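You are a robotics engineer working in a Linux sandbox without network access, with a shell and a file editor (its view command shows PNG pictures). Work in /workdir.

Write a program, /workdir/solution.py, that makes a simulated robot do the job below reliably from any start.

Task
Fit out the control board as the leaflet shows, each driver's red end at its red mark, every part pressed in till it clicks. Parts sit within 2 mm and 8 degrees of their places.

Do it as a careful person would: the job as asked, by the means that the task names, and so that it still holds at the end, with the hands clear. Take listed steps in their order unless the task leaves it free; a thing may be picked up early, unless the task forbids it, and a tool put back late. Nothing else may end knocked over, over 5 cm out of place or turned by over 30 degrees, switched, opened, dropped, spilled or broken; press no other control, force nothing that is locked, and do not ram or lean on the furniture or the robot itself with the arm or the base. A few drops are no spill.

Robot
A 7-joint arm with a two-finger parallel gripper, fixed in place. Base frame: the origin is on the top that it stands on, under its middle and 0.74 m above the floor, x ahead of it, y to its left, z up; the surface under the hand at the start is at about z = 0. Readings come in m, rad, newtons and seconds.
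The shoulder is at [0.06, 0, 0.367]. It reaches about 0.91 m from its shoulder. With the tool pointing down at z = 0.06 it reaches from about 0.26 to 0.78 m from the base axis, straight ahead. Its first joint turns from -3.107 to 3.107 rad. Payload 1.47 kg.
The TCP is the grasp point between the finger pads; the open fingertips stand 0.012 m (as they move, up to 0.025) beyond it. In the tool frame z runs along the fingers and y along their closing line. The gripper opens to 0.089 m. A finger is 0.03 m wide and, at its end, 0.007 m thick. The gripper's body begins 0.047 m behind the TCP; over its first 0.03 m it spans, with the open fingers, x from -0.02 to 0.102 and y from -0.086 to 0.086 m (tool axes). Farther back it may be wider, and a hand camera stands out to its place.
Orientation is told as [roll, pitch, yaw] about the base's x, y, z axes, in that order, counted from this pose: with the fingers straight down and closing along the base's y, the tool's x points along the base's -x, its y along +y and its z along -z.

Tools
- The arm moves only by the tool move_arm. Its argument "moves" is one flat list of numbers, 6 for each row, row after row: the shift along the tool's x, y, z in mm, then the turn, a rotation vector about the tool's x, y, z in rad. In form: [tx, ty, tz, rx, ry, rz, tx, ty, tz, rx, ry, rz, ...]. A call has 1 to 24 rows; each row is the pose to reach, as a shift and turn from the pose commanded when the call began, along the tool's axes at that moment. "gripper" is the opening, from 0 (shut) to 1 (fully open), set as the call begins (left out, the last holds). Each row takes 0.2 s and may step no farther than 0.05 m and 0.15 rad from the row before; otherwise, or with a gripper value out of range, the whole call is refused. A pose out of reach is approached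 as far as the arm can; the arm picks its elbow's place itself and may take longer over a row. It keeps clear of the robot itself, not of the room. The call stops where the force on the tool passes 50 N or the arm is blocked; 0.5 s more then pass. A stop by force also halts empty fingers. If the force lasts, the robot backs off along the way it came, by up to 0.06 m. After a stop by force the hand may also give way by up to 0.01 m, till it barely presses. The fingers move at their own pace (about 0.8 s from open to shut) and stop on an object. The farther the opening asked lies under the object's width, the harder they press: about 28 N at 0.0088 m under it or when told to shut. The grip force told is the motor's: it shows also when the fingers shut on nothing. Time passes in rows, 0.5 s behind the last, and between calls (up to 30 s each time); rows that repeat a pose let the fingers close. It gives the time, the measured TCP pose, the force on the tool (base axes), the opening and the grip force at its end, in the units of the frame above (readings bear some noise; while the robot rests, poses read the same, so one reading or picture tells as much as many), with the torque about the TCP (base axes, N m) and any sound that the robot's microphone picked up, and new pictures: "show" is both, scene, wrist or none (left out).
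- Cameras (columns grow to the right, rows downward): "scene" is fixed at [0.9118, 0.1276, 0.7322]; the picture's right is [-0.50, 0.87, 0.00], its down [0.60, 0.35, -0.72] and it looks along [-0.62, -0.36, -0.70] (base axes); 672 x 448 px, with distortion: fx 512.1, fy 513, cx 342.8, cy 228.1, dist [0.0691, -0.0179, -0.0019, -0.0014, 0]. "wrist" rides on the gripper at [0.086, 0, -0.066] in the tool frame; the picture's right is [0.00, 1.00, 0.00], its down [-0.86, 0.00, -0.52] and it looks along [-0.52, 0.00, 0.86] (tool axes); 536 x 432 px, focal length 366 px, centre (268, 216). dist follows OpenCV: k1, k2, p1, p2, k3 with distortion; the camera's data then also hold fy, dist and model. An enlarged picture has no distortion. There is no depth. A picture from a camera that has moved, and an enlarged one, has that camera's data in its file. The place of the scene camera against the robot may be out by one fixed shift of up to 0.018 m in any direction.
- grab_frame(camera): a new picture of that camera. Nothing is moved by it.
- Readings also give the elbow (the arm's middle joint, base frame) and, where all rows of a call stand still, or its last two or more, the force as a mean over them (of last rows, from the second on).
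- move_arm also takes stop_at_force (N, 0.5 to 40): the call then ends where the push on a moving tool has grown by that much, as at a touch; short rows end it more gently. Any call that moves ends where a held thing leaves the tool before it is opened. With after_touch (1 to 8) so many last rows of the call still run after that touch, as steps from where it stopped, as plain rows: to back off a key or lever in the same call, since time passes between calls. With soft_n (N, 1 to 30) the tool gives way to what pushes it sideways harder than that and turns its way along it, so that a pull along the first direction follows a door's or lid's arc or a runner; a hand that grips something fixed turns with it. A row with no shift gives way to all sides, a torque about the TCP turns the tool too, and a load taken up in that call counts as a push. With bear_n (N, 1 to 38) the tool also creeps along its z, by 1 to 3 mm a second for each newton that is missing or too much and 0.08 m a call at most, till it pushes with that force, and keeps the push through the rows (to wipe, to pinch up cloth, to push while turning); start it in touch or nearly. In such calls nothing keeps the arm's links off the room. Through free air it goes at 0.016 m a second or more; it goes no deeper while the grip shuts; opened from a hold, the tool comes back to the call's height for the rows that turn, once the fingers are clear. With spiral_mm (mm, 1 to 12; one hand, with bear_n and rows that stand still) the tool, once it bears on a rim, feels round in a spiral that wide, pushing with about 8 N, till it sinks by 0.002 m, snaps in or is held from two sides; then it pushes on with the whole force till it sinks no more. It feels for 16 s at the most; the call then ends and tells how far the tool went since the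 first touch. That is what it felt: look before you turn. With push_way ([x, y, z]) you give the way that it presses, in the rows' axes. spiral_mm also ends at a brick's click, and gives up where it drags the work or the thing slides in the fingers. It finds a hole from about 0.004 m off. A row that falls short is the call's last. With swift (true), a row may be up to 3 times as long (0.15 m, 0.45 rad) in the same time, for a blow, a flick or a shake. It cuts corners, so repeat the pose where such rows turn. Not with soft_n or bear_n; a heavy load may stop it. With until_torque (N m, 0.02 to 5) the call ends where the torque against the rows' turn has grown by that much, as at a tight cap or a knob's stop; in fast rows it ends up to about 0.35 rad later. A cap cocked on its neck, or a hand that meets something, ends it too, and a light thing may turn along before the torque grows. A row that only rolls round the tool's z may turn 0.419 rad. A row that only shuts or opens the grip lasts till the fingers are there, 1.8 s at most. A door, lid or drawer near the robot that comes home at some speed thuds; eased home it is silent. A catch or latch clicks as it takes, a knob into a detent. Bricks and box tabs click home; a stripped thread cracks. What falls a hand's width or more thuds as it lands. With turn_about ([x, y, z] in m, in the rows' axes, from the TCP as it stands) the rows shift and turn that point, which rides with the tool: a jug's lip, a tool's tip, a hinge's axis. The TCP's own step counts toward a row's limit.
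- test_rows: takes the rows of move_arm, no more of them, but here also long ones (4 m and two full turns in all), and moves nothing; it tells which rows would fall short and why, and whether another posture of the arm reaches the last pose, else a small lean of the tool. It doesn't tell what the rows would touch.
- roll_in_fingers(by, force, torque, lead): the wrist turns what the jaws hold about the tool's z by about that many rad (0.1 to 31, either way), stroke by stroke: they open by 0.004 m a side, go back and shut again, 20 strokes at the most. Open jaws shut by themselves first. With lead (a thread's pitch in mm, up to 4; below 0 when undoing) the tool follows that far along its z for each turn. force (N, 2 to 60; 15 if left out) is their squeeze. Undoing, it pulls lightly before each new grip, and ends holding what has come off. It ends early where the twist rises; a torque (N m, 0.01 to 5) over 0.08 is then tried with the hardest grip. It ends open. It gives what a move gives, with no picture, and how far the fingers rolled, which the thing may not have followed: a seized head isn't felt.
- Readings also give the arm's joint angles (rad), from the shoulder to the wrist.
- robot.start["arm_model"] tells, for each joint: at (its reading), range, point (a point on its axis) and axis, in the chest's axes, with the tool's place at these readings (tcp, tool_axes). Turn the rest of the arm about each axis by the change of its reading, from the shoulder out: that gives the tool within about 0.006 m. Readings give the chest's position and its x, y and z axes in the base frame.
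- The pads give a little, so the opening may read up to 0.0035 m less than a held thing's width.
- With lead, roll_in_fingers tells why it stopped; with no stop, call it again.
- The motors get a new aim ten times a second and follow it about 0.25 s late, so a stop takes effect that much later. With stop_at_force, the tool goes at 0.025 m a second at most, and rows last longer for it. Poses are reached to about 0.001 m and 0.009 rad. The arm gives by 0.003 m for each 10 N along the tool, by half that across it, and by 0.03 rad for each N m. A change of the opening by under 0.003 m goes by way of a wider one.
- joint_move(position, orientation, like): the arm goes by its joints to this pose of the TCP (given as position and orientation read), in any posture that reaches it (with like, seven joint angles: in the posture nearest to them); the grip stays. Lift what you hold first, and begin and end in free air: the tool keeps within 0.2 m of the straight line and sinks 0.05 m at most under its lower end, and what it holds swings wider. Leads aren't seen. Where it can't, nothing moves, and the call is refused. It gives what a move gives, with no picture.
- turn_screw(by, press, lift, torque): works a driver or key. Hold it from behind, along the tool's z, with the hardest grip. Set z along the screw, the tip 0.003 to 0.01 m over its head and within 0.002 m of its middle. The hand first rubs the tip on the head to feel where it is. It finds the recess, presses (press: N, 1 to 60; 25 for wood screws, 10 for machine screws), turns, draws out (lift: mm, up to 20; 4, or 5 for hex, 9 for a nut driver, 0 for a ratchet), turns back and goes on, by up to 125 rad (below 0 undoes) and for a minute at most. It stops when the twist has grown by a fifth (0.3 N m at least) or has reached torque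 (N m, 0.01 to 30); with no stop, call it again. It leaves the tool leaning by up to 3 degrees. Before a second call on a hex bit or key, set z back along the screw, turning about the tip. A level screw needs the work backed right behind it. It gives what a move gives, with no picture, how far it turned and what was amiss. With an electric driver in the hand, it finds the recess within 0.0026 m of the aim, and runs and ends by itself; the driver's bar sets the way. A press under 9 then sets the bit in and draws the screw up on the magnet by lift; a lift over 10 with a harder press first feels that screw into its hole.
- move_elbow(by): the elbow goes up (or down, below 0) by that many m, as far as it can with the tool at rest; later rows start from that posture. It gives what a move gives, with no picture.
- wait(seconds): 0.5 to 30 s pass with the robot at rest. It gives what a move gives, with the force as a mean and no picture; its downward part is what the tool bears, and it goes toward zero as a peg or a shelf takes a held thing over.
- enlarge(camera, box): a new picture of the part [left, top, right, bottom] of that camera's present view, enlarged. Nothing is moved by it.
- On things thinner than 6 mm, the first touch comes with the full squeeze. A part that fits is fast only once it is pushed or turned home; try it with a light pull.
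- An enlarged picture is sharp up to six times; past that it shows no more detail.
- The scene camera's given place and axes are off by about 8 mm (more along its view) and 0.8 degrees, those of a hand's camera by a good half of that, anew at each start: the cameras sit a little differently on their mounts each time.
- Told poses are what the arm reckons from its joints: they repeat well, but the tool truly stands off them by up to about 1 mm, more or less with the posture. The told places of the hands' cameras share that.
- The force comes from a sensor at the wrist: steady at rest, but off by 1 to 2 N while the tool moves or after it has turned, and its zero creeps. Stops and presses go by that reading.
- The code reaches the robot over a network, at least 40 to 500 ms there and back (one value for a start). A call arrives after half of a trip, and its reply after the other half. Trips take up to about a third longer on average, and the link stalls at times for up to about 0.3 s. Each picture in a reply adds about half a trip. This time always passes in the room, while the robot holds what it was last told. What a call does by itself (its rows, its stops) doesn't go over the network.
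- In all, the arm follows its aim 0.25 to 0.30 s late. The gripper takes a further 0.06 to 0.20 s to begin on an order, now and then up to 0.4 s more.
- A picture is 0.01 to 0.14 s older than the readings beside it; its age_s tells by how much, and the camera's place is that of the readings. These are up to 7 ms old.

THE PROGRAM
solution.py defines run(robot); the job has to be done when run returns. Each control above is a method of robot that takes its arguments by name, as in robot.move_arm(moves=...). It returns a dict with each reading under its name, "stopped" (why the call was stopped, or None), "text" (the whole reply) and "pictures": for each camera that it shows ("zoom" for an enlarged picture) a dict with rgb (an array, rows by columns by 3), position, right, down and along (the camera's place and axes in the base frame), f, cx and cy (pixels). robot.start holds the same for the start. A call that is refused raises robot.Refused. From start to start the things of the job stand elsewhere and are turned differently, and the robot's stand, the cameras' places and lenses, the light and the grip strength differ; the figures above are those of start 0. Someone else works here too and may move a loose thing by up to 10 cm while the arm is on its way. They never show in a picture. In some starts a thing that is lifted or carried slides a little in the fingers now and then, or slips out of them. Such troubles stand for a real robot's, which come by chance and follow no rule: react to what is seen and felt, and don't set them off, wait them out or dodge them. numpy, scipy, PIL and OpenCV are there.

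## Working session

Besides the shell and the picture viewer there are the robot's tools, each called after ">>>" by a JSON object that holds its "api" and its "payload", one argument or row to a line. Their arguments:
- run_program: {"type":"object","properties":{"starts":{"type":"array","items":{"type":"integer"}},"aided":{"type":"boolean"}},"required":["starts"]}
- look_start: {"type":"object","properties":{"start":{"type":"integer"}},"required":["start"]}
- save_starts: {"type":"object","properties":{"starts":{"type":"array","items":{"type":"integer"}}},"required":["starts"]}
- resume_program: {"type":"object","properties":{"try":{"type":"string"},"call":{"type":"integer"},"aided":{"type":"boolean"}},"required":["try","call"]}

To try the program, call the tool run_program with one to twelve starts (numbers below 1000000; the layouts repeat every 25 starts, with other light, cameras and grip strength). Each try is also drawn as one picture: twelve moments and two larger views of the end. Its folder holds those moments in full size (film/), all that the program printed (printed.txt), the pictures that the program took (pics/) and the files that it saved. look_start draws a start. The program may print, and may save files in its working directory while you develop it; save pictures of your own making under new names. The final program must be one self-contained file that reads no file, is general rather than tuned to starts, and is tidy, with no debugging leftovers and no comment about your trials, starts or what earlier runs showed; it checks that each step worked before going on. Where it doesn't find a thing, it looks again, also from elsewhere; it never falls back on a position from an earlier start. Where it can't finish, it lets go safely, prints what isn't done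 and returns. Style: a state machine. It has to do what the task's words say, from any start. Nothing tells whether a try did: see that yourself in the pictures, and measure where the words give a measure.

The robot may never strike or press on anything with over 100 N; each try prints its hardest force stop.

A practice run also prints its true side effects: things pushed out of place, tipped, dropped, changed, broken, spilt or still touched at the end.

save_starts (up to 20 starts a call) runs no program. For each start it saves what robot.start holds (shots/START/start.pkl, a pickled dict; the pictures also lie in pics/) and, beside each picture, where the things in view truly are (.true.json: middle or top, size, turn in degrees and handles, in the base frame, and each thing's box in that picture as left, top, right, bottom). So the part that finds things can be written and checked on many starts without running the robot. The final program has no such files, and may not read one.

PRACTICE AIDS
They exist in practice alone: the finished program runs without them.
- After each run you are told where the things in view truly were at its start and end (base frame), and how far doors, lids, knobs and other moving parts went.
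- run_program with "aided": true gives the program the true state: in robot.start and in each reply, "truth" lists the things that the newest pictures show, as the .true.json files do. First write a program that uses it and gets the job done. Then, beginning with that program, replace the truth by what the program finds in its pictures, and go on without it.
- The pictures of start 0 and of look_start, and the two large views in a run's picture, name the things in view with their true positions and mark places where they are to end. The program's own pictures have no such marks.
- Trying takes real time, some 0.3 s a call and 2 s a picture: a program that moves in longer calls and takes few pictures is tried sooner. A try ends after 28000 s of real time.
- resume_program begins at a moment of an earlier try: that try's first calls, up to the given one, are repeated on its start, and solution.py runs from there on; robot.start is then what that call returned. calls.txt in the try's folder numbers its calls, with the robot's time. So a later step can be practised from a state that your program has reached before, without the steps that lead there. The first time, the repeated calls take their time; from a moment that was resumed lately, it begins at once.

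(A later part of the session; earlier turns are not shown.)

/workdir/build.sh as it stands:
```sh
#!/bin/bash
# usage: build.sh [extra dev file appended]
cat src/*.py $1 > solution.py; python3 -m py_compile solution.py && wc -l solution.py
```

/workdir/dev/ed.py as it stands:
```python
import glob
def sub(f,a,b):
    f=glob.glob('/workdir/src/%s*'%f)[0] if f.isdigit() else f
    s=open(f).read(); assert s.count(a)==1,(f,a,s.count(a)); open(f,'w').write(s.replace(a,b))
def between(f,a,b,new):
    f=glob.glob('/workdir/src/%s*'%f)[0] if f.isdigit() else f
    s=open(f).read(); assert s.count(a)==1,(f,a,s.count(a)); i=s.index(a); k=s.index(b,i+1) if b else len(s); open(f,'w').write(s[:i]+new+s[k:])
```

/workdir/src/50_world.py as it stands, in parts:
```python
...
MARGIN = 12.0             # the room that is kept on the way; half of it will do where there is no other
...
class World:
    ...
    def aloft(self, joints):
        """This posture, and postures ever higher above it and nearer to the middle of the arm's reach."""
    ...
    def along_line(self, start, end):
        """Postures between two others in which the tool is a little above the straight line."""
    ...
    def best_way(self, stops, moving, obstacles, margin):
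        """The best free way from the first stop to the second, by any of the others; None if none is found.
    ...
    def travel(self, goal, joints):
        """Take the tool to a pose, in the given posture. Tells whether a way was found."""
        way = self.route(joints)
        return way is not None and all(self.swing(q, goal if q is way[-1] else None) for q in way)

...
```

```bash
cd /workdir && cat src/60_sight.py
```

```text
# ----------------------------------------------------------------------------
# Looking: finding the board, the leaflet, the racks and the parts.
# ----------------------------------------------------------------------------

# Colours that parts are spotted by, and the colours on the board that may pass for them.
FAMILIES, LOOKALIKES = ([[MATERIALS.index(m) for m in names.split()] for names in group] for group in (
    ("blue", "gold yellow orange", "red", "green", "purple"), ("blue teal", "yellow red", "red", "green", "blue")))
PINCHED = (0.02, 0.05, 0.02)   # how far a held part may turn about the tool's axes
ANYHOW = Rotation.random(900, random_state=0).as_matrix()
CLOSE_VIEWS = [(170, 0, 0.0), (170, -15, 0.3), (170, 20, 0.5), (230, 0, 0.6), (230, -20, 0.8), (230, 31, 1.0),
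               (230, 50, 1.2), (320, -20, 1.6), (320, 0, 1.6), (320, 45, 1.8)]   # distance, pitch in degrees, cost
SIDE_VIEWS = [(190, -15, 0.0), (250, -15, 0.4), (190, 0, 0.8), (320, -20, 1.2), (250, 15, 2.0)]
WIDE_VIEWS = [(330, 15, 0.0), (330, 0, 0.2), (330, 31, 0.3), (400, -15, 0.8)]


def viewpoint(target, distance, pitch, azimuth):
    """The pose of the tool in which its camera looks straight at a point."""
    R = turn(EZ * azimuth) @ turn(EY * pitch * DEG) @ FINGERS_DOWN
    return pose(R, target - R @ apply(CAMERA, (0, 0, distance)))


def over(thing, point, margin=0.0):
    """Whether a point lies above or in a thing that stands level."""
    local, shape = apply(inverse(thing.T), point)[..., :2], thing.kind.shape
    return ((local > shape.low[:2] - margin) & (local < shape.high[:2] + margin)).all(-1)


def paint(mask, view, thing, boxes):
    for corners in apply(thing.T, thing.kind.shape.corners[boxes]):
        if ((corners - view.eye) @ view.T[:3, 2]).min() > 20:
            cv2.fillConvexPoly(mask, cv2.convexHull(view.project(corners).round().astype(np.int32)), 1)


class Sight:
    def __init__(self, world):
        self.world, self.arm = world, world.arm
        self.lens = View(self.arm.robot.start["pictures"]["wrist"])
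        self.correction, self.gains = np.eye(4), None   # of the camera's place and of its colours

    # Pictures

    def view_of(self, picture, *without):
        gains = TABLE_COLOUR * 255 / np.median(picture["rgb"], axis=(0, 1)) if self.gains is None else self.gains
        view = View(picture, self.correction, gains)
        self.arm.tool = view.tool   # the camera's place is told more steadily than the tool's
        view.hiding = self.world.things(*without) + [Thing(hand(round(self.arm.opening - 1.5)), view.tool)]
        held = self.world.held
        if held and held not in without:
            view.hiding.append(Thing(held.kind, view.tool @ held.grip))
        return view

    def snap(self):
        """A whole picture. Only the hand, the stand and the leaflet count as hiding things."""
        world = self.world
        small = [t for t in world.things() if t not in (world.stand, world.leaflet)]
        return self.view_of(self.arm.robot.grab_frame(camera="wrist")["pictures"]["wrist"], *small)

    def zoom(self, point, size, *without):
        """An enlarged picture of what lies round a point, size mm across."""
        lens = self.lens
        lens.T = self.arm.tool @ CAMERA @ self.correction
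        whole = np.array([lens.width, lens.height])
        extent = whole * np.clip(size * lens.scale_at(point) / lens.height, 1 / 6, 1)
        corner = np.clip(lens.project(point) - extent / 2, 0, whole - extent)
        reply = self.arm.robot.enlarge(camera="wrist", box=[round(x) for x in (*corner, *(corner + extent))])
        return self.view_of(reply["pictures"]["zoom"], *without)

    def close_up(self, part, T):
        return self.zoom(apply(T, part.kind.shape.middle), 2 * part.kind.shape.radius + 8, part)

    def refit(self, part, T, view=None, twist=0.02, play=2.0):
        """Fit a part closely, near a pose that it should have. The play is that along the closing line."""
        view = view or self.close_up(part, T)
        firm, slack = (stiffness((shift, min(shift, play), shift), twist, view.tool[:3, :3]) for shift in (1.0, 2.0))
        rough = fit_edges(part.kind.shape, T, [view], firm, (2.0, 1.2))[0]
        matches = [Match(part.kind, start, view, slack, (0.8, 0.5, 0.35, 0.3), limit=900) for start in (rough, T)]
        return max(matches, key=lambda m: m.found)   # in glare the rough fit may stray from a pose that was right

    def measure_grip(self):
        """Find how the held part sits between the fingers, where it may have slid. Tells whether it was made out."""
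        part = self.world.held
        view = self.close_up(part, self.arm.tool @ part.grip)

        def slid(shift):
            return self.refit(part, view.tool @ shifted(part.grip, shift), view, PINCHED, part.play)

        match = slid(np.zeros(3))
        for distance, enough in ((2.5, 0.8), (5.0, 0.7)):
            if match.support < enough:
                other = max((slid(turn(EY * angle) @ (distance * EZ)) for angle in np.arange(8) * math.pi / 4),
                            key=lambda m: m.found)
                match = other if other.found > 1.15 * match.found and other.support > match.support + 0.1 else match
        if match.support > 0.55:
            part.grip = inverse(view.tool) @ match.T
        if match.support > 0.8:
            part.play = 0.02   # from one finger toward the other it cannot slide
        return match.support > 0.55

    def is_home(self, T, seat):
        """Whether a part is seen to be in a seat. Its distance from the camera is less certain than its bearing."""
        miss, ray = difference(T, seat), unit(seat[:3, 3] - apply(self.arm.tool, CAMERA[:3, 3]))
        return np.linalg.norm(np.cross(miss[:3], ray)) < 2 and abs(miss[:3] @ ray) < 5 and np.linalg.norm(miss[3:]) < 8 * DEG

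    def board_from_here(self, socket):
        """The board's pose as the camera has it from where it is now."""
        board = self.world.board
        T, centre, prior = board.T, apply(board.T, socket.seat[:3, 3]), stiffness(1.5, 0.008)
        views = [self.zoom(centre, size, board) for size in (95, 42)]
        T = fit_edges(BOARD.shape, T, views[:1], prior, (2.5, 1.5, 0.8), limit=1500)[0]
        T, _, support, _ = fit_edges(BOARD.shape, T, views, prior, (0.6, 0.4, 0.3), board.T, 3000)
        return T if support > 0.45 else board.T

    # Where to look from

    def rate_viewpoints(self, poses):
        """Postures for the poses, and what it costs to go there."""
        obstacles = self.world.obstacles(floor=self.world.unknown)
        joints, cost = self.world.postures(poses, obstacles)
        cost += 0.08 * np.abs(joints - self.arm.joints).sum(1)
        return joints, np.where(self.world.hand().clearance(poses, obstacles, 15.0) > 12, cost, np.inf)

    def look_at(self, point, views=CLOSE_VIEWS, azimuth=None, shun=(), without=()):
        """Point the camera at a point, from the wanted side or at least not from a shunned one."""
        options = list(itertools.product(views, np.arange(16) * math.pi / 8))
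        poses = np.array([viewpoint(point, distance, pitch, a) for (distance, pitch, _), a in options])
        joints, cost = self.rate_viewpoints(poses)
        targets, hiders = point + 9 * np.array([EX, -EX, EY, -EY, -0.5 * EZ]), self.world.things(*without)
        for k in np.flatnonzero(np.isfinite(cost)):
            eye, ((_, _, extra), a) = apply(poses[k], CAMERA[:3, 3]), options[k]
            cost[k] += extra + 4 * np.mean(first_hit(hiders, eye, targets - eye)[0] < 0.97)
            cost[k] += 0 if azimuth is None else 2 * abs(wrap(a - azimuth))
            cost[k] += sum(3 * max(1 - np.linalg.norm(unit(eye - point) - unit(other - point)) / 0.7, 0) for other in shun)
        return any(np.isfinite(cost[k]) and self.world.travel(poses[k], joints[k]) for k in np.argsort(cost)[:8])

    # The fixed things

    def find_board(self):
        start = self.arm.robot.start["pictures"]["scene"]
        scene = View(start, gains=TABLE_COLOUR.mean() * 255 / np.median(start["rgb"]))
        scene.hiding = [self.world.stand]
        yaws, axis = np.arange(0, 180, 5) * DEG, self.arm.kinematics.points[0] * [1, 1, 0]
        guesses = [T[:3, 3] for _, T in find_footprints(BOARD, [scene], axis, 700, yaws, 4.0)[:2]]
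        ahead = heading(self.arm.tool[:3, 3] - axis)
        guesses += [axis + turn(EZ * (ahead + a)) @ (380 * EX) for a in (0, 0.7, -0.7)]
        for guess in guesses:
            if not self.look_at(guess, [(450, 31, 0), (450, 15, 0.3)]):
                continue
            view = self.snap()
            score, T = find_footprints(BOARD, [view], guess, 360, yaws)[0]
            if score > 0.3:
                self.balance(view, T)
                view = self.zoom(T[:3, 3], 190)
                patch, prior = Patch(view, T[:3, 3], 125, 1.0), stiffness(4, (0.02, 0.02, 0.06))
                fits = [fit_edges(BOARD.shape, T @ pose(turn(EZ * a)), [view], prior, (5, 3, 2, 1)) for a in (0, math.pi)]
                T, _, support, _ = max(fits, key=lambda fit: patch.compare(BOARD.shape, fit[0], BOARD.colours)[0])
                if support > 0.4:
                    self.world.board = Thing(BOARD, flat_pose(*view.on_level(view.project(T[:3, 3]), 0)[:2], heading(T[:3, 0])))
                    return True
        return False

    def balance(self, view, board):
        """Set the colours by the bare table round the board."""
        points = np.array([(x, y, 0) for x in range(-200, 201, 8) for y in range(-160, 161, 8)
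                           if abs(x) > 115 or abs(y) > 70], float)
        points = apply(board, points)
        colours = view.sample(view.project(points[view.sees(points)])[None], 1.5)[0] / view.gains
        brightness = colours.sum(1)
        tint = np.median(colours / brightness[:, None], axis=0)
        self.gains = TABLE_COLOUR / (tint * np.percentile(brightness, 70))

    def find_leaflet(self):
        world, views = self.world, []
        board = world.board.T
        yaws = heading(board[:3, 0]) + np.arange(-40, 41, 2) * DEG
        for x in (0, -140, 140, -280, 280):
            if not self.look_at(apply(board, (x, 150, 0)), [(520, 20, 0), (520, 0, 0.2), (460, 31, 0.4)],
                                azimuth=heading(-board[:3, 1])):
                continue
            views.append(self.snap())
            score, T = find_footprints(LEAFLET, views, apply(board, (0, 180, 0)), 480, yaws, 4.0)[0]
            prior = stiffness((10, 10, 0.5), (0.003, 0.003, 0.05))
            T, weight, *_ = fit_edges(LEAFLET.shape, centred_leaflet(T @ LEAFLET_LEAN, views), views, prior, (10, 6, 4, 3))
            if score > 0.45 and np.linalg.inv(weight)[:2, :2].trace() < 9:
                world.leaflet, world.unknown = Thing(LEAFLET, T), LOW
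                return True
        return False

    def calibrate(self):
        """Look at the board from all round, and work out where it is and how the camera sits."""
        board, sightings = self.world.board, []
        guess = board.T

        def misfit(x):
            correction, T = nudged(np.eye(4), x[:6]), nudged(guess, x[6:])
            return np.concatenate([root @ difference(told @ correction @ seen, T) for told, seen, root in sightings]
                                  + [x[:3] / 4, x[3:6] / 0.012, [T[2, 3] / 0.5], T[2, :2] / 0.002])

        for distance, pitch, azimuth in ((250, 20, 0), (220, 0, 1.5), (220, -15, 0), (220, 0, -1.5), (220, 38, 3.14),
                                         (220, -10, 2.4)):
            if not self.look_at(board.middle, [(distance, pitch, 0), (distance + 60, 15, 1)],
                                heading(-guess[:3, 1]) + azimuth, without=[board]):
                continue
            view = self.zoom(board.middle, 170, board)
            T = Patch(view, board.middle, 160, 1.0).slide(BOARD.shape, board.T, BOARD.colours)[1]
            T, weight, support, _ = fit_edges(BOARD.shape, T, [view], stiffness(5, 0.02), (3, 2, 1.5, 1, 0.7, 0.5), limit=900)
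            if support > 0.62:
                spread = np.linalg.inv(weight) + np.linalg.inv(stiffness(0.3, 0.001))
                sightings.append((view.told, inverse(view.T) @ T, np.linalg.cholesky(np.linalg.inv(spread)).T))
                x = least_squares(misfit, np.zeros(12), x_scale=[1, 1, 1, 0.01, 0.01, 0.01] * 2, loss="soft_l1", f_scale=3).x
                self.correction, board.T = nudged(np.eye(4), x[:6]), nudged(guess, x[6:])
        return len(sightings) >= 3

    # The loose things

    def survey(self, distance, finished, first=None):
        """Look over the work area, always where most is still unseen, till all is seen or it is finished."""
        world = self.world
        (x0, y0), (x1, y1) = WORK_AREA
        cells, targets = (apply(world.board.T, [(x, y, 8) for x in np.arange(x0 + rim, x1 - rim + 1, step)
                                                for y in np.arange(y0 + rim, y1 - rim + 1, step)])
                          for rim, step in ((0, 25), (75, 100)))
        cells = cells[Solid.joined([t.kind.solid.at(t.T) for t in (world.stand, world.leaflet)]).distances(cells).min(1) > 0]
        poses = np.array([viewpoint(target, distance, pitch, a) for target in targets for pitch in (-10, 20, 45)
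                          for a in (np.arange(6) + distance / 100) * math.pi / 3])
        joints, cost = self.rate_viewpoints(poses)
        poses, joints, cost = (x[np.isfinite(cost)] for x in (poses, joints, cost))
        covers = np.array([self.coverage(T, cells) for T in poses])
        worth = np.ones(len(cells)) if first is None else 1 + 30 / (1 + (np.linalg.norm(cells - first, axis=1) / 100) ** 4)
        while not finished():
            gain = covers @ worth
            best = np.argmax(gain / (2 + cost + 0.1 * np.abs(joints - self.arm.joints).sum(1)))
            if gain[best] < 3:
                return
            if world.travel(poses[best], joints[best]):
                self.scan()
                worth[covers[best]] = 0
            covers[best] = False

    def coverage(self, tool, cells):
        """The cells that a picture from this pose shows well."""
        lens, world = self.lens, self.world
        lens.T, lens.hiding = tool @ CAMERA, [world.stand, world.leaflet, Thing(hand(round(self.arm.opening)), tool)]
        return lens.overlooks(cells, 25)

    def scan(self, focus=None):
        """Bring what is known of the things in view up to date. Those near the focus are looked at anew.
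        Gives the parts that were recognised."""
        world, view = self.world, self.snap()
        self.update_racks(view)
        hsv = to_hsv(view.image(0.8))
        vivid = hsv[..., 1] * hsv[..., 2] > 0.06
        colours = [vivid & (np.max([likeness(hsv, m) for m in family], axis=0) > 0.5) for family in FAMILIES]
        anew = []
        for part in list(world.loose):
            if view.overlooks(part.middle + 14 * np.array([EX, -EX, EY, -EY]), 3).all():
                if not self.still_there(view, hsv, part):
                    world.loose.remove(part)
                elif focus is not None and np.linalg.norm(part.middle - focus) < (70 if part.range > 260 else 12):
                    world.loose.remove(part)
                    anew.append(part)
        world.strays = [s for s in world.strays if not view.overlooks(s.middle[None], 25)[0]]
        found, tried = [], np.zeros(hsv.shape[:2], bool)
        while blob := self.next_blob(view, hsv, colours, tried):
            pixels, whole = blob
            tried[pixels[:, 1], pixels[:, 0]] = True
            (x, y), size, angle = cv2.minAreaRect(view.on_level(pixels, 12)[:, :2].astype(np.float32))
            ours = max(size) < 70 and world.outside(np.array([x, y, 0])) < 60
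            shares = {m: likeness(hsv[pixels[:, 1], pixels[:, 0]], m).mean() for family in FAMILIES for m in family}
            kinds = [k for k in PART_KINDS if shares[k.colours[0]] > 0.25 or max(shares[c] for c in k.colours) > 0.5]
            part = self.identify(view, pixels.mean(0), kinds) if ours and whole else None
            if part:
                world.loose = [p for p in world.loose if np.linalg.norm(p.middle - part.middle) > 9] + [part]
                found.append(part)
            elif whole or not ours:
                stray = Kind("stray", [box("none", *np.add(size, 2), (0, min(max(size) + 5, 32)))], spacing=100.0)
                stray.kinds = kinds if ours else []
                world.strays.append(Thing(stray, flat_pose(x, y, angle * DEG)))
        for old in anew:   # on ground of its own colour a part may not stand out
            if all(np.linalg.norm(old.middle - t.middle) > 14 for t in found + world.strays):
                if part := self.identify(view, view.project(old.middle), [old.kind]):
                    world.loose.append(part)
                    found.append(part)
        world.strays = [s for s in world.strays if all(np.linalg.norm(s.middle - p.middle) > 16 for p in world.loose)]
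        return [p for p in found if p in world.loose]

    def still_there(self, view, hsv, part):
        """Whether a picture shows the part's colours where they should be, or else cannot show them."""
        mask = np.zeros((view.height, view.width), np.uint8)
        paint(mask, view, part, np.s_[:])
        x, y = np.argwhere(mask)[:, ::-1].T
        rays = view.rays(np.c_[x, y])
        depth, material = first_hit([part], view.eye, rays)
        weight = np.where(COLOURED[material], 1.0, 0.3) * (np.isfinite(depth) & (material != MATERIALS.index("metal")))
        shown = weight * (first_hit(self.world.things(part), view.eye, rays)[0] > 0.97 * depth)
        return shown.sum() <= 0.4 * weight.sum() or np.average(likeness(hsv[y, x], material), weights=shown) > 0.18

    def next_blob(self, view, hsv, colours, tried):
        """The largest patch of a part's colour that no known thing accounts for: its pixels, and
        whether the picture shows all of it."""
        world, best, most = self.world, None, 22.0
        known, board = np.zeros((2, view.height, view.width), np.uint8)
        for part in world.loose + list(world.seated.values()):
            paint(known, view, part, np.s_[:])
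        paint(board, view, world.board, [0])
        bare = (board > 0) & (likeness(hsv, MATERIALS.index("pcb")) > 0.3)
        if bare.sum() > 2000:   # a green plug is told from the bare board by being brighter
            bare &= hsv[..., 2] < max(1.65 * np.median(hsv[bare][:, 2]), 0.32)
        margin = np.ones((2 * round(2 + 900 / max(view.eye[2], 100)) + 1,) * 2, np.uint8)
        for lookalikes, mask in zip(LOOKALIKES, colours):
            explained = known.copy()
            paint(explained, view, world.board, np.isin(BOARD.shape.material, lookalikes))
            explained = bare | (cv2.dilate(explained, margin) > 0)
            mask = cv2.morphologyEx((mask & ~explained & ~tried).astype(np.uint8), cv2.MORPH_CLOSE, np.ones((3, 3), np.uint8))
            count, labels, stats, centres = cv2.connectedComponentsWithStats(mask)
            points = view.on_level(centres, 12)
            for k in np.flatnonzero(stats[1:, 4] > 14) + 1:
                area = stats[k, 4] / view.scale_at(points[k]) ** 2
                if area > most and view.overlooks(points[k][None])[0]:
                    pixels = np.argwhere((labels == k) & ~tried)[:, ::-1]
                    if len(pixels) > 14:
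                        best, most = (pixels, view.shows(pixels, 3).all()), area
        return best

    def identify(self, wide, pixel, kinds):
        """The part that shows at a pixel of a whole picture, if it is of one of the kinds."""
        world = self.world
        if not kinds:
            return None
        raised = any(over(t, wide.on_level(pixel, 20), 3) for t in world.racks + [world.board])
        middles = {k: wide.on_level(pixel, 30 if k is STICK else 22 if raised else 9) for k in kinds}
        view = self.zoom(wide.on_level(pixel, 15), 58, *world.strays, *world.racks)
        matches = [recognise(k, view, middles[k], [turn(EZ * yaw) @ T[:3, :3] for T, _ in k.rests
                                                   for yaw in np.arange(24) * 15 * DEG]) for k in kinds]
        matches.sort(key=lambda m: -m.merit)
        best = self.settle(matches[0], view)
        if not best.sure and (best is matches[0] or best.support < 0.7):
            best = matches[0]
            for kind in [m.kind for m in matches]:
                if not best.sure:
                    best = max(best, recognise(kind, view, middles[kind], ANYHOW, 6), key=lambda m: m.merit)
            best = self.settle(best, view)
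        fixed = Solid.joined([TABLE, BOARD.solid.at(world.board.T)]).with_berth(0)
        body = Solid.of(best.kind.shape.boxes[:1]).clearance(best.T[None], fixed)[0]
        if not best.good or body < -0.025 * np.linalg.norm(best.T[:3, 3] - view.eye):
            return None
        part = Thing(best.kind, best.T)
        part.match, part.range = best, np.linalg.norm(part.middle - view.eye)
        return part

    def settle(self, match, view):
        """Set a match down on what bears it, if it lies as a part at rest does."""
        kind, racks, view, settled = match.kind, self.world.racks, copy.copy(view), []
        view.hiding = view.hiding + racks
        prior = stiffness((1.5, 1.5, 0.25), (0.004, 0.004, 0.1))
        for seen in [match.T @ twin for twin in kind.twins[:1 if match.sure else None]]:
            middle = apply(seen, kind.shape.middle)
            rest = max((T for T, _ in kind.rests), key=lambda T: T[2, :3] @ seen[2, :3])
            R = seen[:3, :3] @ aligning(rest[2, :3], seen[2, :3])
            T, ray = pose(R, middle - R @ kind.shape.middle), middle - view.eye
            levels = [] if any(over(rack, middle, -3) for rack in racks) or over(self.world.board, middle, -24) else [0.0]
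            if any(over(rack, middle, 4) for rack in racks):
                levels += [RACK_TOP] + [RACK_TOP - kind.foot] * bool(rest[2, 2] > 0.99)
            doubt = 1 if match.sure else 2
            for drop in kind.lowest(T) - np.array(levels):
                if abs(drop) < doubt * (3.5 + 0.025 * np.linalg.norm(ray)) and rest[2, :3] @ seen[2, :3] > math.cos(doubt * 9 * DEG):
                    rough = fit_edges(kind.outline, shifted(T, -drop * ray / ray[2]), [view], prior, (2.5, 1.2)[:2 * doubt - 2])[0]
                    settled.append(Match(kind, rough, view, prior, (0.8, 0.5, 0.35)))
        level = max(settled, key=lambda m: m.merit, default=match)
        if settled and not level.sure:
            beside = [shifted(level.T, turn(EZ * angle) @ EX) for angle in np.arange(6) * math.pi / 3]
            level = max([level] + [Match(kind, T, view, prior, (0.6, 0.5, 0.35)) for T in beside], key=lambda m: m.merit)
        return level if level.quality > match.quality - 0.05 and level.support > match.support - 0.12 else match

    def update_racks(self, view):
        world = self.world
        top = np.array([(x, y, RACK_TOP) for x in range(-72, 73, 8) for y in (-13, 13)], float)
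        for rack in list(world.racks):
            points = apply(rack.T, top)
            points = points[view.overlooks(points, 3)]
            if len(points) > 12 and view.likeness(points[None], "grey").mean() < 0.3:
                world.racks.remove(rack)
        centre = view.on_level(view.centre, RACK_TOP)
        reach = 3 * round(np.linalg.norm(centre - view.eye) * 0.36)
        for score, T in find_footprints(RACK, [view], centre, reach, np.arange(0, 180, 4) * DEG):
            same = [rack for rack in world.racks if over(rack, apply(T, top), 2).mean() > 0.2]
            if score < 0.36 or world.outside(T[:3, 3]) > 0 or over(world.board, apply(T, top), -5).any():
                continue
            if any(rack.score > score + 0.1 or rack.eye is view.T for rack in same):
                continue
            T, _, support, _ = fit_edges(RACK.shape, T, [view], stiffness((5, 5, 0.3), (0.002, 0.002, 0.05)), (7, 4, 2.5, 1.5))
            if support > 0.3:
                rack = Thing(RACK, T)
                rack.score, rack.eye = score, view.T
                world.racks = [r for r in world.racks if r not in same] + [rack]
```

```bash
cd /workdir && export OMP_NUM_THREADS=1 OPENBLAS_NUM_THREADS=1 && python3 - <<'E'
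exec(open('/workdir/dev/ed.py').read())
between('50','        stops = np.array([start, end, *self.aloft','    def travel(self','''        high = np.array([start, end, *self.aloft(start)[1:], *self.aloft(end)[1:]])
        every = np.concatenate([high, self.along_line(start, end)])
        strewn = np.clip(self.random.normal(self.random.choice(every, 40), 0.15), *self.arm.kinematics.limits)
        for stops, share in ((every, 1), (high, 1), (high, 0.5), (np.concatenate([every, strewn]), 0.5)):
            if way := self.best_way(stops, moving, obstacles, share * MARGIN):
                return way
        return None

''')
E
python3 dev/routetest.py 16 17 | cut -c1-360; ./build.sh "dev/hooks.py dev/hooks2.py" && python3 -c "import solution" && rm -f log.txt
```

```text
16 28s/9 X: L2 z83 v-22@(-291,110)(5s) L6 z344 v80@(394,181) L4 z72 v27 | 10 A: L2 z67 v91@(318,91) L9 z123 v-6
17 20s/8 Z:(4s) L4 z76 v-41
2497 solution.py
```

>>> {"api": "run_program", "payload": {
  "starts": [46,66,67,61,56,69,74,71]
}}

```text
start 46: the program ran to its end; ended at 1337 s after 816 calls; force stops 0; side effects: none; picture: runs/031_start46/film.png
truly, at the start (base frame, m): axis driver middle [0.26, -0.085, 0.012], turned -143.0 degrees; extruder driver middle [0.342, 0.206, 0.012], turned 139.0 degrees; axis driver middle [0.363, 0.083, 0.02], turned -55.0 degrees; firmware stick middle [0.393, 0.04, 0.027], turned -55.0 degrees; narrow terminal plug middle [0.641, -0.347, 0.01], turned -134.0 degrees; wide terminal plug middle [0.37, -0.254, 0.01], turned -146.0 degrees; narrow terminal plug middle [0.616, -0.523, 0.007], turned -60.0 degrees; blade fuse middle [0.593, -0.148, 0.002], turned 103.0 degrees; bed relay middle [0.564, -0.106, 0.012], turned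 10.0 degrees; blade fuse middle [0.753, -0.24, 0.002], turned 158.0 degrees; module rack middle [0.54, -0.453, 0.008], turned -66.0 degrees; module rack middle [0.704, -0.293, 0.008], turned -45.0 degrees; module rack middle [0.286, -0.032, 0.008], turned -45.0 degrees
truly, at the end (base frame, m): axis driver middle [0.486, -0.137, 0.025], turned -45.0 degrees; extruder driver middle [0.528, -0.178, 0.025], turned -45.0 degrees; axis driver middle [0.466, -0.117, 0.025], turned -45.0 degrees; extruder driver middle [0.548, -0.199, 0.025], turned -45.0 degrees; axis driver middle [0.507, -0.158, 0.025], turned -45.0 degrees; firmware stick middle [0.522, -0.225, 0.036], turned 136.0 degrees; narrow terminal plug middle [0.451, -0.191, 0.024], turned -45.0 degrees; wide terminal plug middle [0.423, -0.164, 0.024], turned -45.0 degrees; narrow terminal plug middle [0.474, -0.215, 0.024], turned -45.0 degrees; blade fuse middle [0.467, -0.164, 0.024], turned -45.0 degrees; bed relay middle [0.502, -0.24, 0.025], turned -45.0 degrees; blade fuse middle [0.443, -0.14, 0.024], turned -45.0 degrees; control board leaflet middle [0.633, 0.055, 0.133], turned -44.0 degrees; module rack middle [0.704, -0.293, 0.008], turned -45.0 degrees; module rack middle [0.54, -0.453, 0.008], turned -66.0 degrees
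Trouble: the part has slipped out of the fingers.
Trouble: the part has slipped out of the fingers.
Trouble: the part has slipped out of the fingers.
All parts are fitted.

start 66: the program ran to its end; ended at 1095 s after 633 calls; force stops 0; side effects: none; picture: runs/031_start66/film.png
truly, at the start (base frame, m): axis driver middle [0.451, 0.163, 0.02], turned -136.0 degrees; extruder driver middle [0.385, 0.173, 0.01], turned -133.0 degrees; axis driver middle [0.369, 0.024, 0.007], turned -47.0 degrees; extruder driver middle [0.6, -0.057, 0.012], turned -161.0 degrees; axis driver middle [0.426, -0.021, 0.012], turned 23.0 degrees; firmware stick middle [0.455, 0.045, 0.027], turned -131.0 degrees; narrow terminal plug middle [0.016, -0.435, 0.01], turned 111.0 degrees; wide terminal plug middle [0.141, -0.14, 0.01], turned -41.0 degrees; narrow terminal plug middle [0.336, -0.142, 0.01], turned 72.0 degrees; bed relay middle [0.043, -0.362, 0.012], turned -122.0 degrees; blade fuse middle [0.41, -0.188, 0.002], turned 42.0 degrees; control board leaflet middle [0.454, -0.332, 0.133], turned -137.0 degrees; module rack middle [0.166, -0.315, 0.008], turned -135.0 degrees; module rack middle [0.489, 0.084, 0.008], turned -131.0 degrees
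truly, at the end (base frame, m): axis driver middle [0.322, -0.097, 0.025], turned -135.0 degrees; extruder driver middle [0.261, -0.159, 0.025], turned -135.0 degrees; axis driver middle [0.302, -0.118, 0.025], turned -135.0 degrees; extruder driver middle [0.281, -0.138, 0.025], turned -135.0 degrees; axis driver middle [0.343, -0.077, 0.025], turned -135.0 degrees; firmware stick middle [0.235, -0.132, 0.036], turned -135.0 degrees; narrow terminal plug middle [0.245, -0.085, 0.024], turned -135.0 degrees; wide terminal plug middle [0.296, -0.034, 0.024], turned -135.0 degrees; narrow terminal plug middle [0.268, -0.062, 0.024], turned -135.0 degrees; blade fuse middle [0.296, -0.078, 0.024], turned -135.0 degrees; bed relay middle [0.219, -0.113, 0.025], turned -135.0 degrees; blade fuse middle [0.32, -0.053, 0.024], turned -135.0 degrees; control board leaflet middle [0.454, -0.332, 0.133], turned -137.0 degrees; module rack middle [0.166, -0.315, 0.008], turned -135.0 degrees; module rack middle [0.081, -0.244, 0.008], turned -135.0 degrees
All parts are fitted.

start 67: the program ran to its end; ended at 813 s after 562 calls; force stops 0; side effects: none; picture: runs/031_start67/film.png
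truly, at the start (base frame, m): axis driver middle [0.285, 0.0, 0.012], turned 100.0 degrees; extruder driver middle [0.4, -0.17, 0.012], turned 123.0 degrees; axis driver middle [0.424, -0.271, 0.012], turned -174.0 degrees; extruder driver middle [0.23, 0.003, 0.012], turned 108.0 degrees; axis driver middle [0.381, -0.058, 0.012], turned 164.0 degrees; firmware stick middle [0.34, -0.187, 0.027], turned -90.0 degrees; narrow terminal plug middle [0.285, -0.567, 0.01], turned 72.0 degrees; wide terminal plug middle [0.175, -0.428, 0.01], turned 146.0 degrees; narrow terminal plug middle [0.148, -0.695, 0.01], turned 65.0 degrees; blade fuse middle [0.406, -0.408, 0.002], turned 73.0 degrees; bed relay middle [0.164, -0.495, 0.012], turned -149.0 degrees; blade fuse middle [0.399, -0.45, 0.002], turned -91.0 degrees; module rack middle [0.34, -0.135, 0.008], turned -90.0 degrees; hand wheel middle [0.415, 0.105, 0.016], turned -50.0 degrees; double gear middle [0.32, 0.125, 0.012], turned -90.0 degrees; module rack middle [0.23, -0.125, 0.008], turned -90.0 degrees
truly, at the end (base frame, m): axis driver middle [0.297, -0.37, 0.025], turned -90.0 degrees; extruder driver middle [0.297, -0.399, 0.025], turned -90.0 degrees; axis driver middle [0.297, -0.312, 0.025], turned -90.0 degrees; extruder driver middle [0.297, -0.428, 0.025], turned -90.0 degrees; axis driver middle [0.297, -0.341, 0.025], turned -90.0 degrees; firmware stick middle [0.26, -0.428, 0.036], turned 91.0 degrees; narrow terminal plug middle [0.233, -0.354, 0.024], turned -90.0 degrees; wide terminal plug middle [0.234, -0.315, 0.024], turned -90.0 degrees; narrow terminal plug middle [0.234, -0.387, 0.024], turned -90.0 degrees; blade fuse middle [0.264, -0.346, 0.024], turned -90.0 degrees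; bed relay middle [0.235, -0.425, 0.025], turned -89.0 degrees; blade fuse middle [0.264, -0.312, 0.024], turned -90.0 degrees; module rack middle [0.23, -0.615, 0.008], turned -90.0 degrees; module rack middle [0.34, -0.605, 0.008], turned -90.0 degrees; control board leaflet middle [0.571, -0.483, 0.133], turned -88.0 degrees
Trouble: the part is no longer between the fingers.
All parts are fitted.

start 61: the program ran to its end; ended at 1478 s after 830 calls; force stops 0; side effects: none; picture: runs/031_start61/film.png
truly, at the start (base frame, m): axis driver middle [0.227, 0.23, 0.012], turned -147.0 degrees; extruder driver middle [0.219, -0.115, 0.012], turned -153.0 degrees; axis driver middle [0.267, -0.047, 0.012], turned 78.0 degrees; extruder driver middle [0.283, 0.152, 0.012], turned 44.0 degrees; axis driver middle [0.248, 0.133, 0.012], turned 93.0 degrees; firmware stick middle [0.28, 0.029, 0.027], turned -47.0 degrees; narrow terminal plug middle [0.56, -0.31, 0.01], turned 149.0 degrees; wide terminal plug middle [0.296, -0.207, 0.01], turned 126.0 degrees; narrow terminal plug middle [0.497, -0.238, 0.01], turned -91.0 degrees; blade fuse middle [0.519, -0.182, 0.002], turned -162.0 degrees; bed relay middle [0.374, -0.468, 0.012], turned -123.0 degrees; blade fuse middle [0.655, -0.393, 0.002], turned -66.0 degrees; control board leaflet middle [0.624, -0.021, 0.133], turned -58.0 degrees; module rack middle [0.244, 0.067, 0.008], turned -47.0 degrees; hand wheel middle [0.149, 0.297, 0.016], turned -5.0 degrees
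truly, at the end (base frame, m): axis driver middle [0.38, -0.102, 0.025], turned -45.0 degrees; extruder driver middle [0.421, -0.143, 0.025], turned -45.0 degrees; axis driver middle [0.401, -0.122, 0.025], turned -45.0 degrees; extruder driver middle [0.442, -0.163, 0.025], turned -45.0 degrees; axis driver middle [0.36, -0.081, 0.025], turned -45.0 degrees; firmware stick middle [0.416, -0.19, 0.036], turned -45.0 degrees; narrow terminal plug middle [0.368, -0.179, 0.024], turned -45.0 degrees; wide terminal plug middle [0.317, -0.128, 0.024], turned -45.0 degrees; narrow terminal plug middle [0.345, -0.156, 0.024], turned -45.0 degrees; blade fuse middle [0.361, -0.129, 0.024], turned 135.0 degrees; bed relay middle [0.396, -0.205, 0.025], turned -45.0 degrees; blade fuse middle [0.337, -0.105, 0.024], turned 135.0 degrees; control board leaflet middle [0.624, -0.021, 0.133], turned -58.0 degrees; module rack middle [0.527, -0.343, 0.008], turned -45.0 degrees; module rack middle [0.597, -0.258, 0.008], turned -45.0 degrees
Trouble: the part has slipped out of the fingers.
Trouble: the part is no longer between the fingers.
Trouble: the fingers did not close on the part.
Trouble: the part has slipped out of the fingers.
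All parts are fitted.

start 56: the program ran to its end; ended at 927 s after 606 calls; force stops 0; side effects: none; picture: runs/031_start56/film.png
truly, at the start (base frame, m): axis driver middle [0.491, 0.323, 0.012], turned 137.0 degrees; extruder driver middle [0.547, 0.227, 0.012], turned -14.0 degrees; axis driver middle [0.491, 0.134, 0.012], turned 106.0 degrees; extruder driver middle [0.72, 0.175, 0.012], turned 33.0 degrees; axis driver middle [0.528, 0.097, 0.012], turned 46.0 degrees; firmware stick middle [0.565, 0.149, 0.027], turned -136.0 degrees; narrow terminal plug middle [0.255, 0.08, 0.007], turned -29.0 degrees; wide terminal plug middle [0.187, -0.156, 0.01], turned -156.0 degrees; narrow terminal plug middle [0.398, -0.052, 0.01], turned -44.0 degrees; blade fuse middle [0.257, -0.325, 0.002], turned -144.0 degrees; bed relay middle [0.137, -0.28, 0.012], turned 68.0 degrees; blade fuse middle [0.175, 0.096, 0.002], turned -142.0 degrees; control board leaflet middle [0.534, -0.183, 0.133], turned -130.0 degrees; module rack middle [0.237, -0.173, 0.008], turned -135.0 degrees; module rack middle [0.152, -0.102, 0.008], turned -135.0 degrees; module rack middle [0.602, 0.185, 0.008], turned -136.0 degrees
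truly, at the end (base frame, m): axis driver middle [0.393, 0.044, 0.025], turned -135.0 degrees; extruder driver middle [0.352, 0.003, 0.025], turned -135.0 degrees; axis driver middle [0.414, 0.065, 0.025], turned -134.0 degrees; extruder driver middle [0.332, -0.018, 0.025], turned -135.0 degrees; axis driver middle [0.373, 0.023, 0.025], turned -135.0 degrees; firmware stick middle [0.305, 0.009, 0.036], turned -136.0 degrees; narrow terminal plug middle [0.316, 0.056, 0.024], turned -135.0 degrees; wide terminal plug middle [0.367, 0.107, 0.024], turned -135.0 degrees; narrow terminal plug middle [0.339, 0.08, 0.024], turned -135.0 degrees; blade fuse middle [0.366, 0.064, 0.024], turned -135.0 degrees; bed relay middle [0.29, 0.028, 0.025], turned -135.0 degrees; blade fuse middle [0.391, 0.088, 0.024], turned -135.0 degrees; control board leaflet middle [0.534, -0.183, 0.133], turned -130.0 degrees; module rack middle [0.237, -0.173, 0.008], turned -135.0 degrees
All parts are fitted.

start 69: the program ran to its end; ended at 858 s after 577 calls; force stops 0; side effects: none; picture: runs/031_start69/film.png
truly, at the start (base frame, m): axis driver middle [0.127, 0.622, 0.012], turned 13.0 degrees; extruder driver middle [0.1, 0.39, 0.012], turned 24.0 degrees; axis driver middle [0.359, 0.367, 0.012], turned -30.0 degrees; extruder driver middle [0.174, 0.635, 0.012], turned 58.0 degrees; axis driver middle [0.336, 0.473, 0.012], turned -78.0 degrees; firmware stick middle [0.413, 0.495, 0.027], turned -83.0 degrees; narrow terminal plug middle [0.171, 0.224, 0.01], turned -9.0 degrees; wide terminal plug middle [0.433, 0.245, 0.01], turned -129.0 degrees; narrow terminal plug middle [0.149, 0.185, 0.01], turned -35.0 degrees; blade fuse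 middle [0.397, 0.204, 0.002], turned -90.0 degrees; bed relay middle [0.46, 0.016, 0.012], turned 45.0 degrees; blade fuse middle [0.289, 0.115, 0.002], turned -115.0 degrees; module rack middle [0.23, 0.085, 0.008], turned -90.0 degrees; module rack middle [0.34, 0.095, 0.008], turned -90.0 degrees; control board leaflet middle [0.57, 0.297, 0.133], turned -92.0 degrees; module rack middle [0.23, 0.575, 0.008], turned -90.0 degrees
truly, at the end (base frame, m): axis driver middle [0.297, 0.33, 0.025], turned -90.0 degrees; extruder driver middle [0.297, 0.301, 0.025], turned -90.0 degrees; axis driver middle [0.297, 0.388, 0.025], turned -90.0 degrees; extruder driver middle [0.297, 0.272, 0.025], turned -90.0 degrees; axis driver middle [0.297, 0.359, 0.025], turned -90.0 degrees; firmware stick middle [0.26, 0.272, 0.036], turned 91.0 degrees; narrow terminal plug middle [0.233, 0.346, 0.024], turned -91.0 degrees; wide terminal plug middle [0.234, 0.385, 0.024], turned -90.0 degrees; narrow terminal plug middle [0.234, 0.313, 0.024], turned -90.0 degrees; blade fuse middle [0.264, 0.355, 0.024], turned -90.0 degrees; bed relay middle [0.235, 0.275, 0.025], turned -90.0 degrees; blade fuse middle [0.264, 0.389, 0.024], turned -90.0 degrees; module rack middle [0.23, 0.085, 0.008], turned -90.0 degrees; module rack middle [0.34, 0.095, 0.008], turned -90.0 degrees; control board leaflet middle [0.57, 0.297, 0.133], turned -92.0 degrees
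All parts are fitted.

start 74: the program ran to its end; ended at 806 s after 556 calls; force stops 0; side effects: none; picture: runs/031_start74/film.png
truly, at the start (base frame, m): axis driver middle [0.511, 0.412, 0.012], turned 132.0 degrees; extruder driver middle [0.653, 0.283, 0.012], turned 120.0 degrees; axis driver middle [0.393, 0.319, 0.012], turned 74.0 degrees; extruder driver middle [0.713, 0.303, 0.012], turned 164.0 degrees; axis driver middle [0.661, 0.196, 0.012], turned 75.0 degrees; firmware stick middle [0.69, 0.097, 0.027], turned -119.0 degrees; narrow terminal plug middle [0.21, 0.106, 0.01], turned 50.0 degrees; wide terminal plug middle [0.32, 0.065, 0.007], turned -83.0 degrees; narrow terminal plug middle [0.301, -0.032, 0.01], turned 176.0 degrees; blade fuse middle [0.465, -0.022, 0.002], turned -22.0 degrees; bed relay middle [0.561, 0.172, 0.012], turned -76.0 degrees; blade fuse middle [0.281, 0.159, 0.002], turned 135.0 degrees; module rack middle [0.569, 0.315, 0.008], turned -135.0 degrees; module rack middle [0.715, 0.143, 0.008], turned -119.0 degrees; control board leaflet middle [0.537, -0.162, 0.133], turned -129.0 degrees
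truly, at the end (base frame, m): axis driver middle [0.443, 0.094, 0.025], turned -135.0 degrees; extruder driver middle [0.423, 0.074, 0.025], turned -135.0 degrees; axis driver middle [0.464, 0.115, 0.025], turned -135.0 degrees; extruder driver middle [0.402, 0.053, 0.025], turned -135.0 degrees; axis driver middle [0.484, 0.135, 0.025], turned -135.0 degrees; firmware stick middle [0.376, 0.079, 0.036], turned -136.0 degrees; narrow terminal plug middle [0.41, 0.15, 0.024], turned -135.0 degrees; wide terminal plug middle [0.437, 0.178, 0.024], turned -135.0 degrees; narrow terminal plug middle [0.386, 0.127, 0.024], turned -135.0 degrees; blade fuse middle [0.437, 0.135, 0.024], turned 45.0 degrees; bed relay middle [0.361, 0.099, 0.025], turned -136.0 degrees; blade fuse middle [0.461, 0.159, 0.024], turned -135.0 degrees; control board leaflet middle [0.537, -0.162, 0.133], turned -129.0 degrees; module rack middle [0.223, -0.032, 0.008], turned -135.0 degrees; module rack middle [0.308, -0.102, 0.008], turned -135.0 degrees
All parts are fitted.

start 71: the program ran to its end; ended at 1636 s after 896 calls; force stops 0; side effects: none; picture: runs/031_start71/film.png
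truly, at the start (base frame, m): axis driver middle [0.26, -0.085, 0.012], turned -143.0 degrees; extruder driver middle [0.319, -0.151, 0.012], turned 15.0 degrees; axis driver middle [0.301, -0.236, 0.012], turned -91.0 degrees; extruder driver middle [0.342, 0.206, 0.012], turned 139.0 degrees; axis driver middle [0.363, 0.083, 0.02], turned -55.0 degrees; firmware stick middle [0.393, 0.04, 0.027], turned -55.0 degrees; narrow terminal plug middle [0.641, -0.347, 0.01], turned -135.0 degrees; wide terminal plug middle [0.37, -0.254, 0.01], turned -146.0 degrees; narrow terminal plug middle [0.616, -0.523, 0.007], turned -60.0 degrees; blade fuse middle [0.593, -0.148, 0.002], turned 103.0 degrees; bed relay middle [0.564, -0.106, 0.012], turned 10.0 degrees; blade fuse middle [0.753, -0.24, 0.002], turned 158.0 degrees; module rack middle [0.54, -0.453, 0.008], turned -66.0 degrees; module rack middle [0.286, -0.032, 0.008], turned -45.0 degrees
truly, at the end (base frame, m): axis driver middle [0.486, -0.137, 0.025], turned -45.0 degrees; extruder driver middle [0.527, -0.178, 0.025], turned -45.0 degrees; axis driver middle [0.466, -0.117, 0.025], turned -45.0 degrees; extruder driver middle [0.548, -0.199, 0.025], turned -45.0 degrees; axis driver middle [0.507, -0.158, 0.025], turned -45.0 degrees; firmware stick middle [0.522, -0.225, 0.036], turned -44.0 degrees; narrow terminal plug middle [0.451, -0.191, 0.024], turned -45.0 degrees; wide terminal plug middle [0.423, -0.164, 0.024], turned -45.0 degrees; narrow terminal plug middle [0.474, -0.215, 0.024], turned -45.0 degrees; blade fuse middle [0.467, -0.164, 0.024], turned -45.0 degrees; bed relay middle [0.502, -0.241, 0.025], turned -45.0 degrees; blade fuse middle [0.443, -0.14, 0.024], turned -45.0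 degrees; control board leaflet middle [0.633, 0.055, 0.133], turned -44.0 degrees; module rack middle [0.704, -0.294, 0.008], turned -45.0 degrees; module rack middle [0.54, -0.453, 0.008], turned -66.0 degrees
Trouble: the part has slipped out of the fingers.
Trouble: the part has slipped out of the fingers.
All parts are fitted.
```

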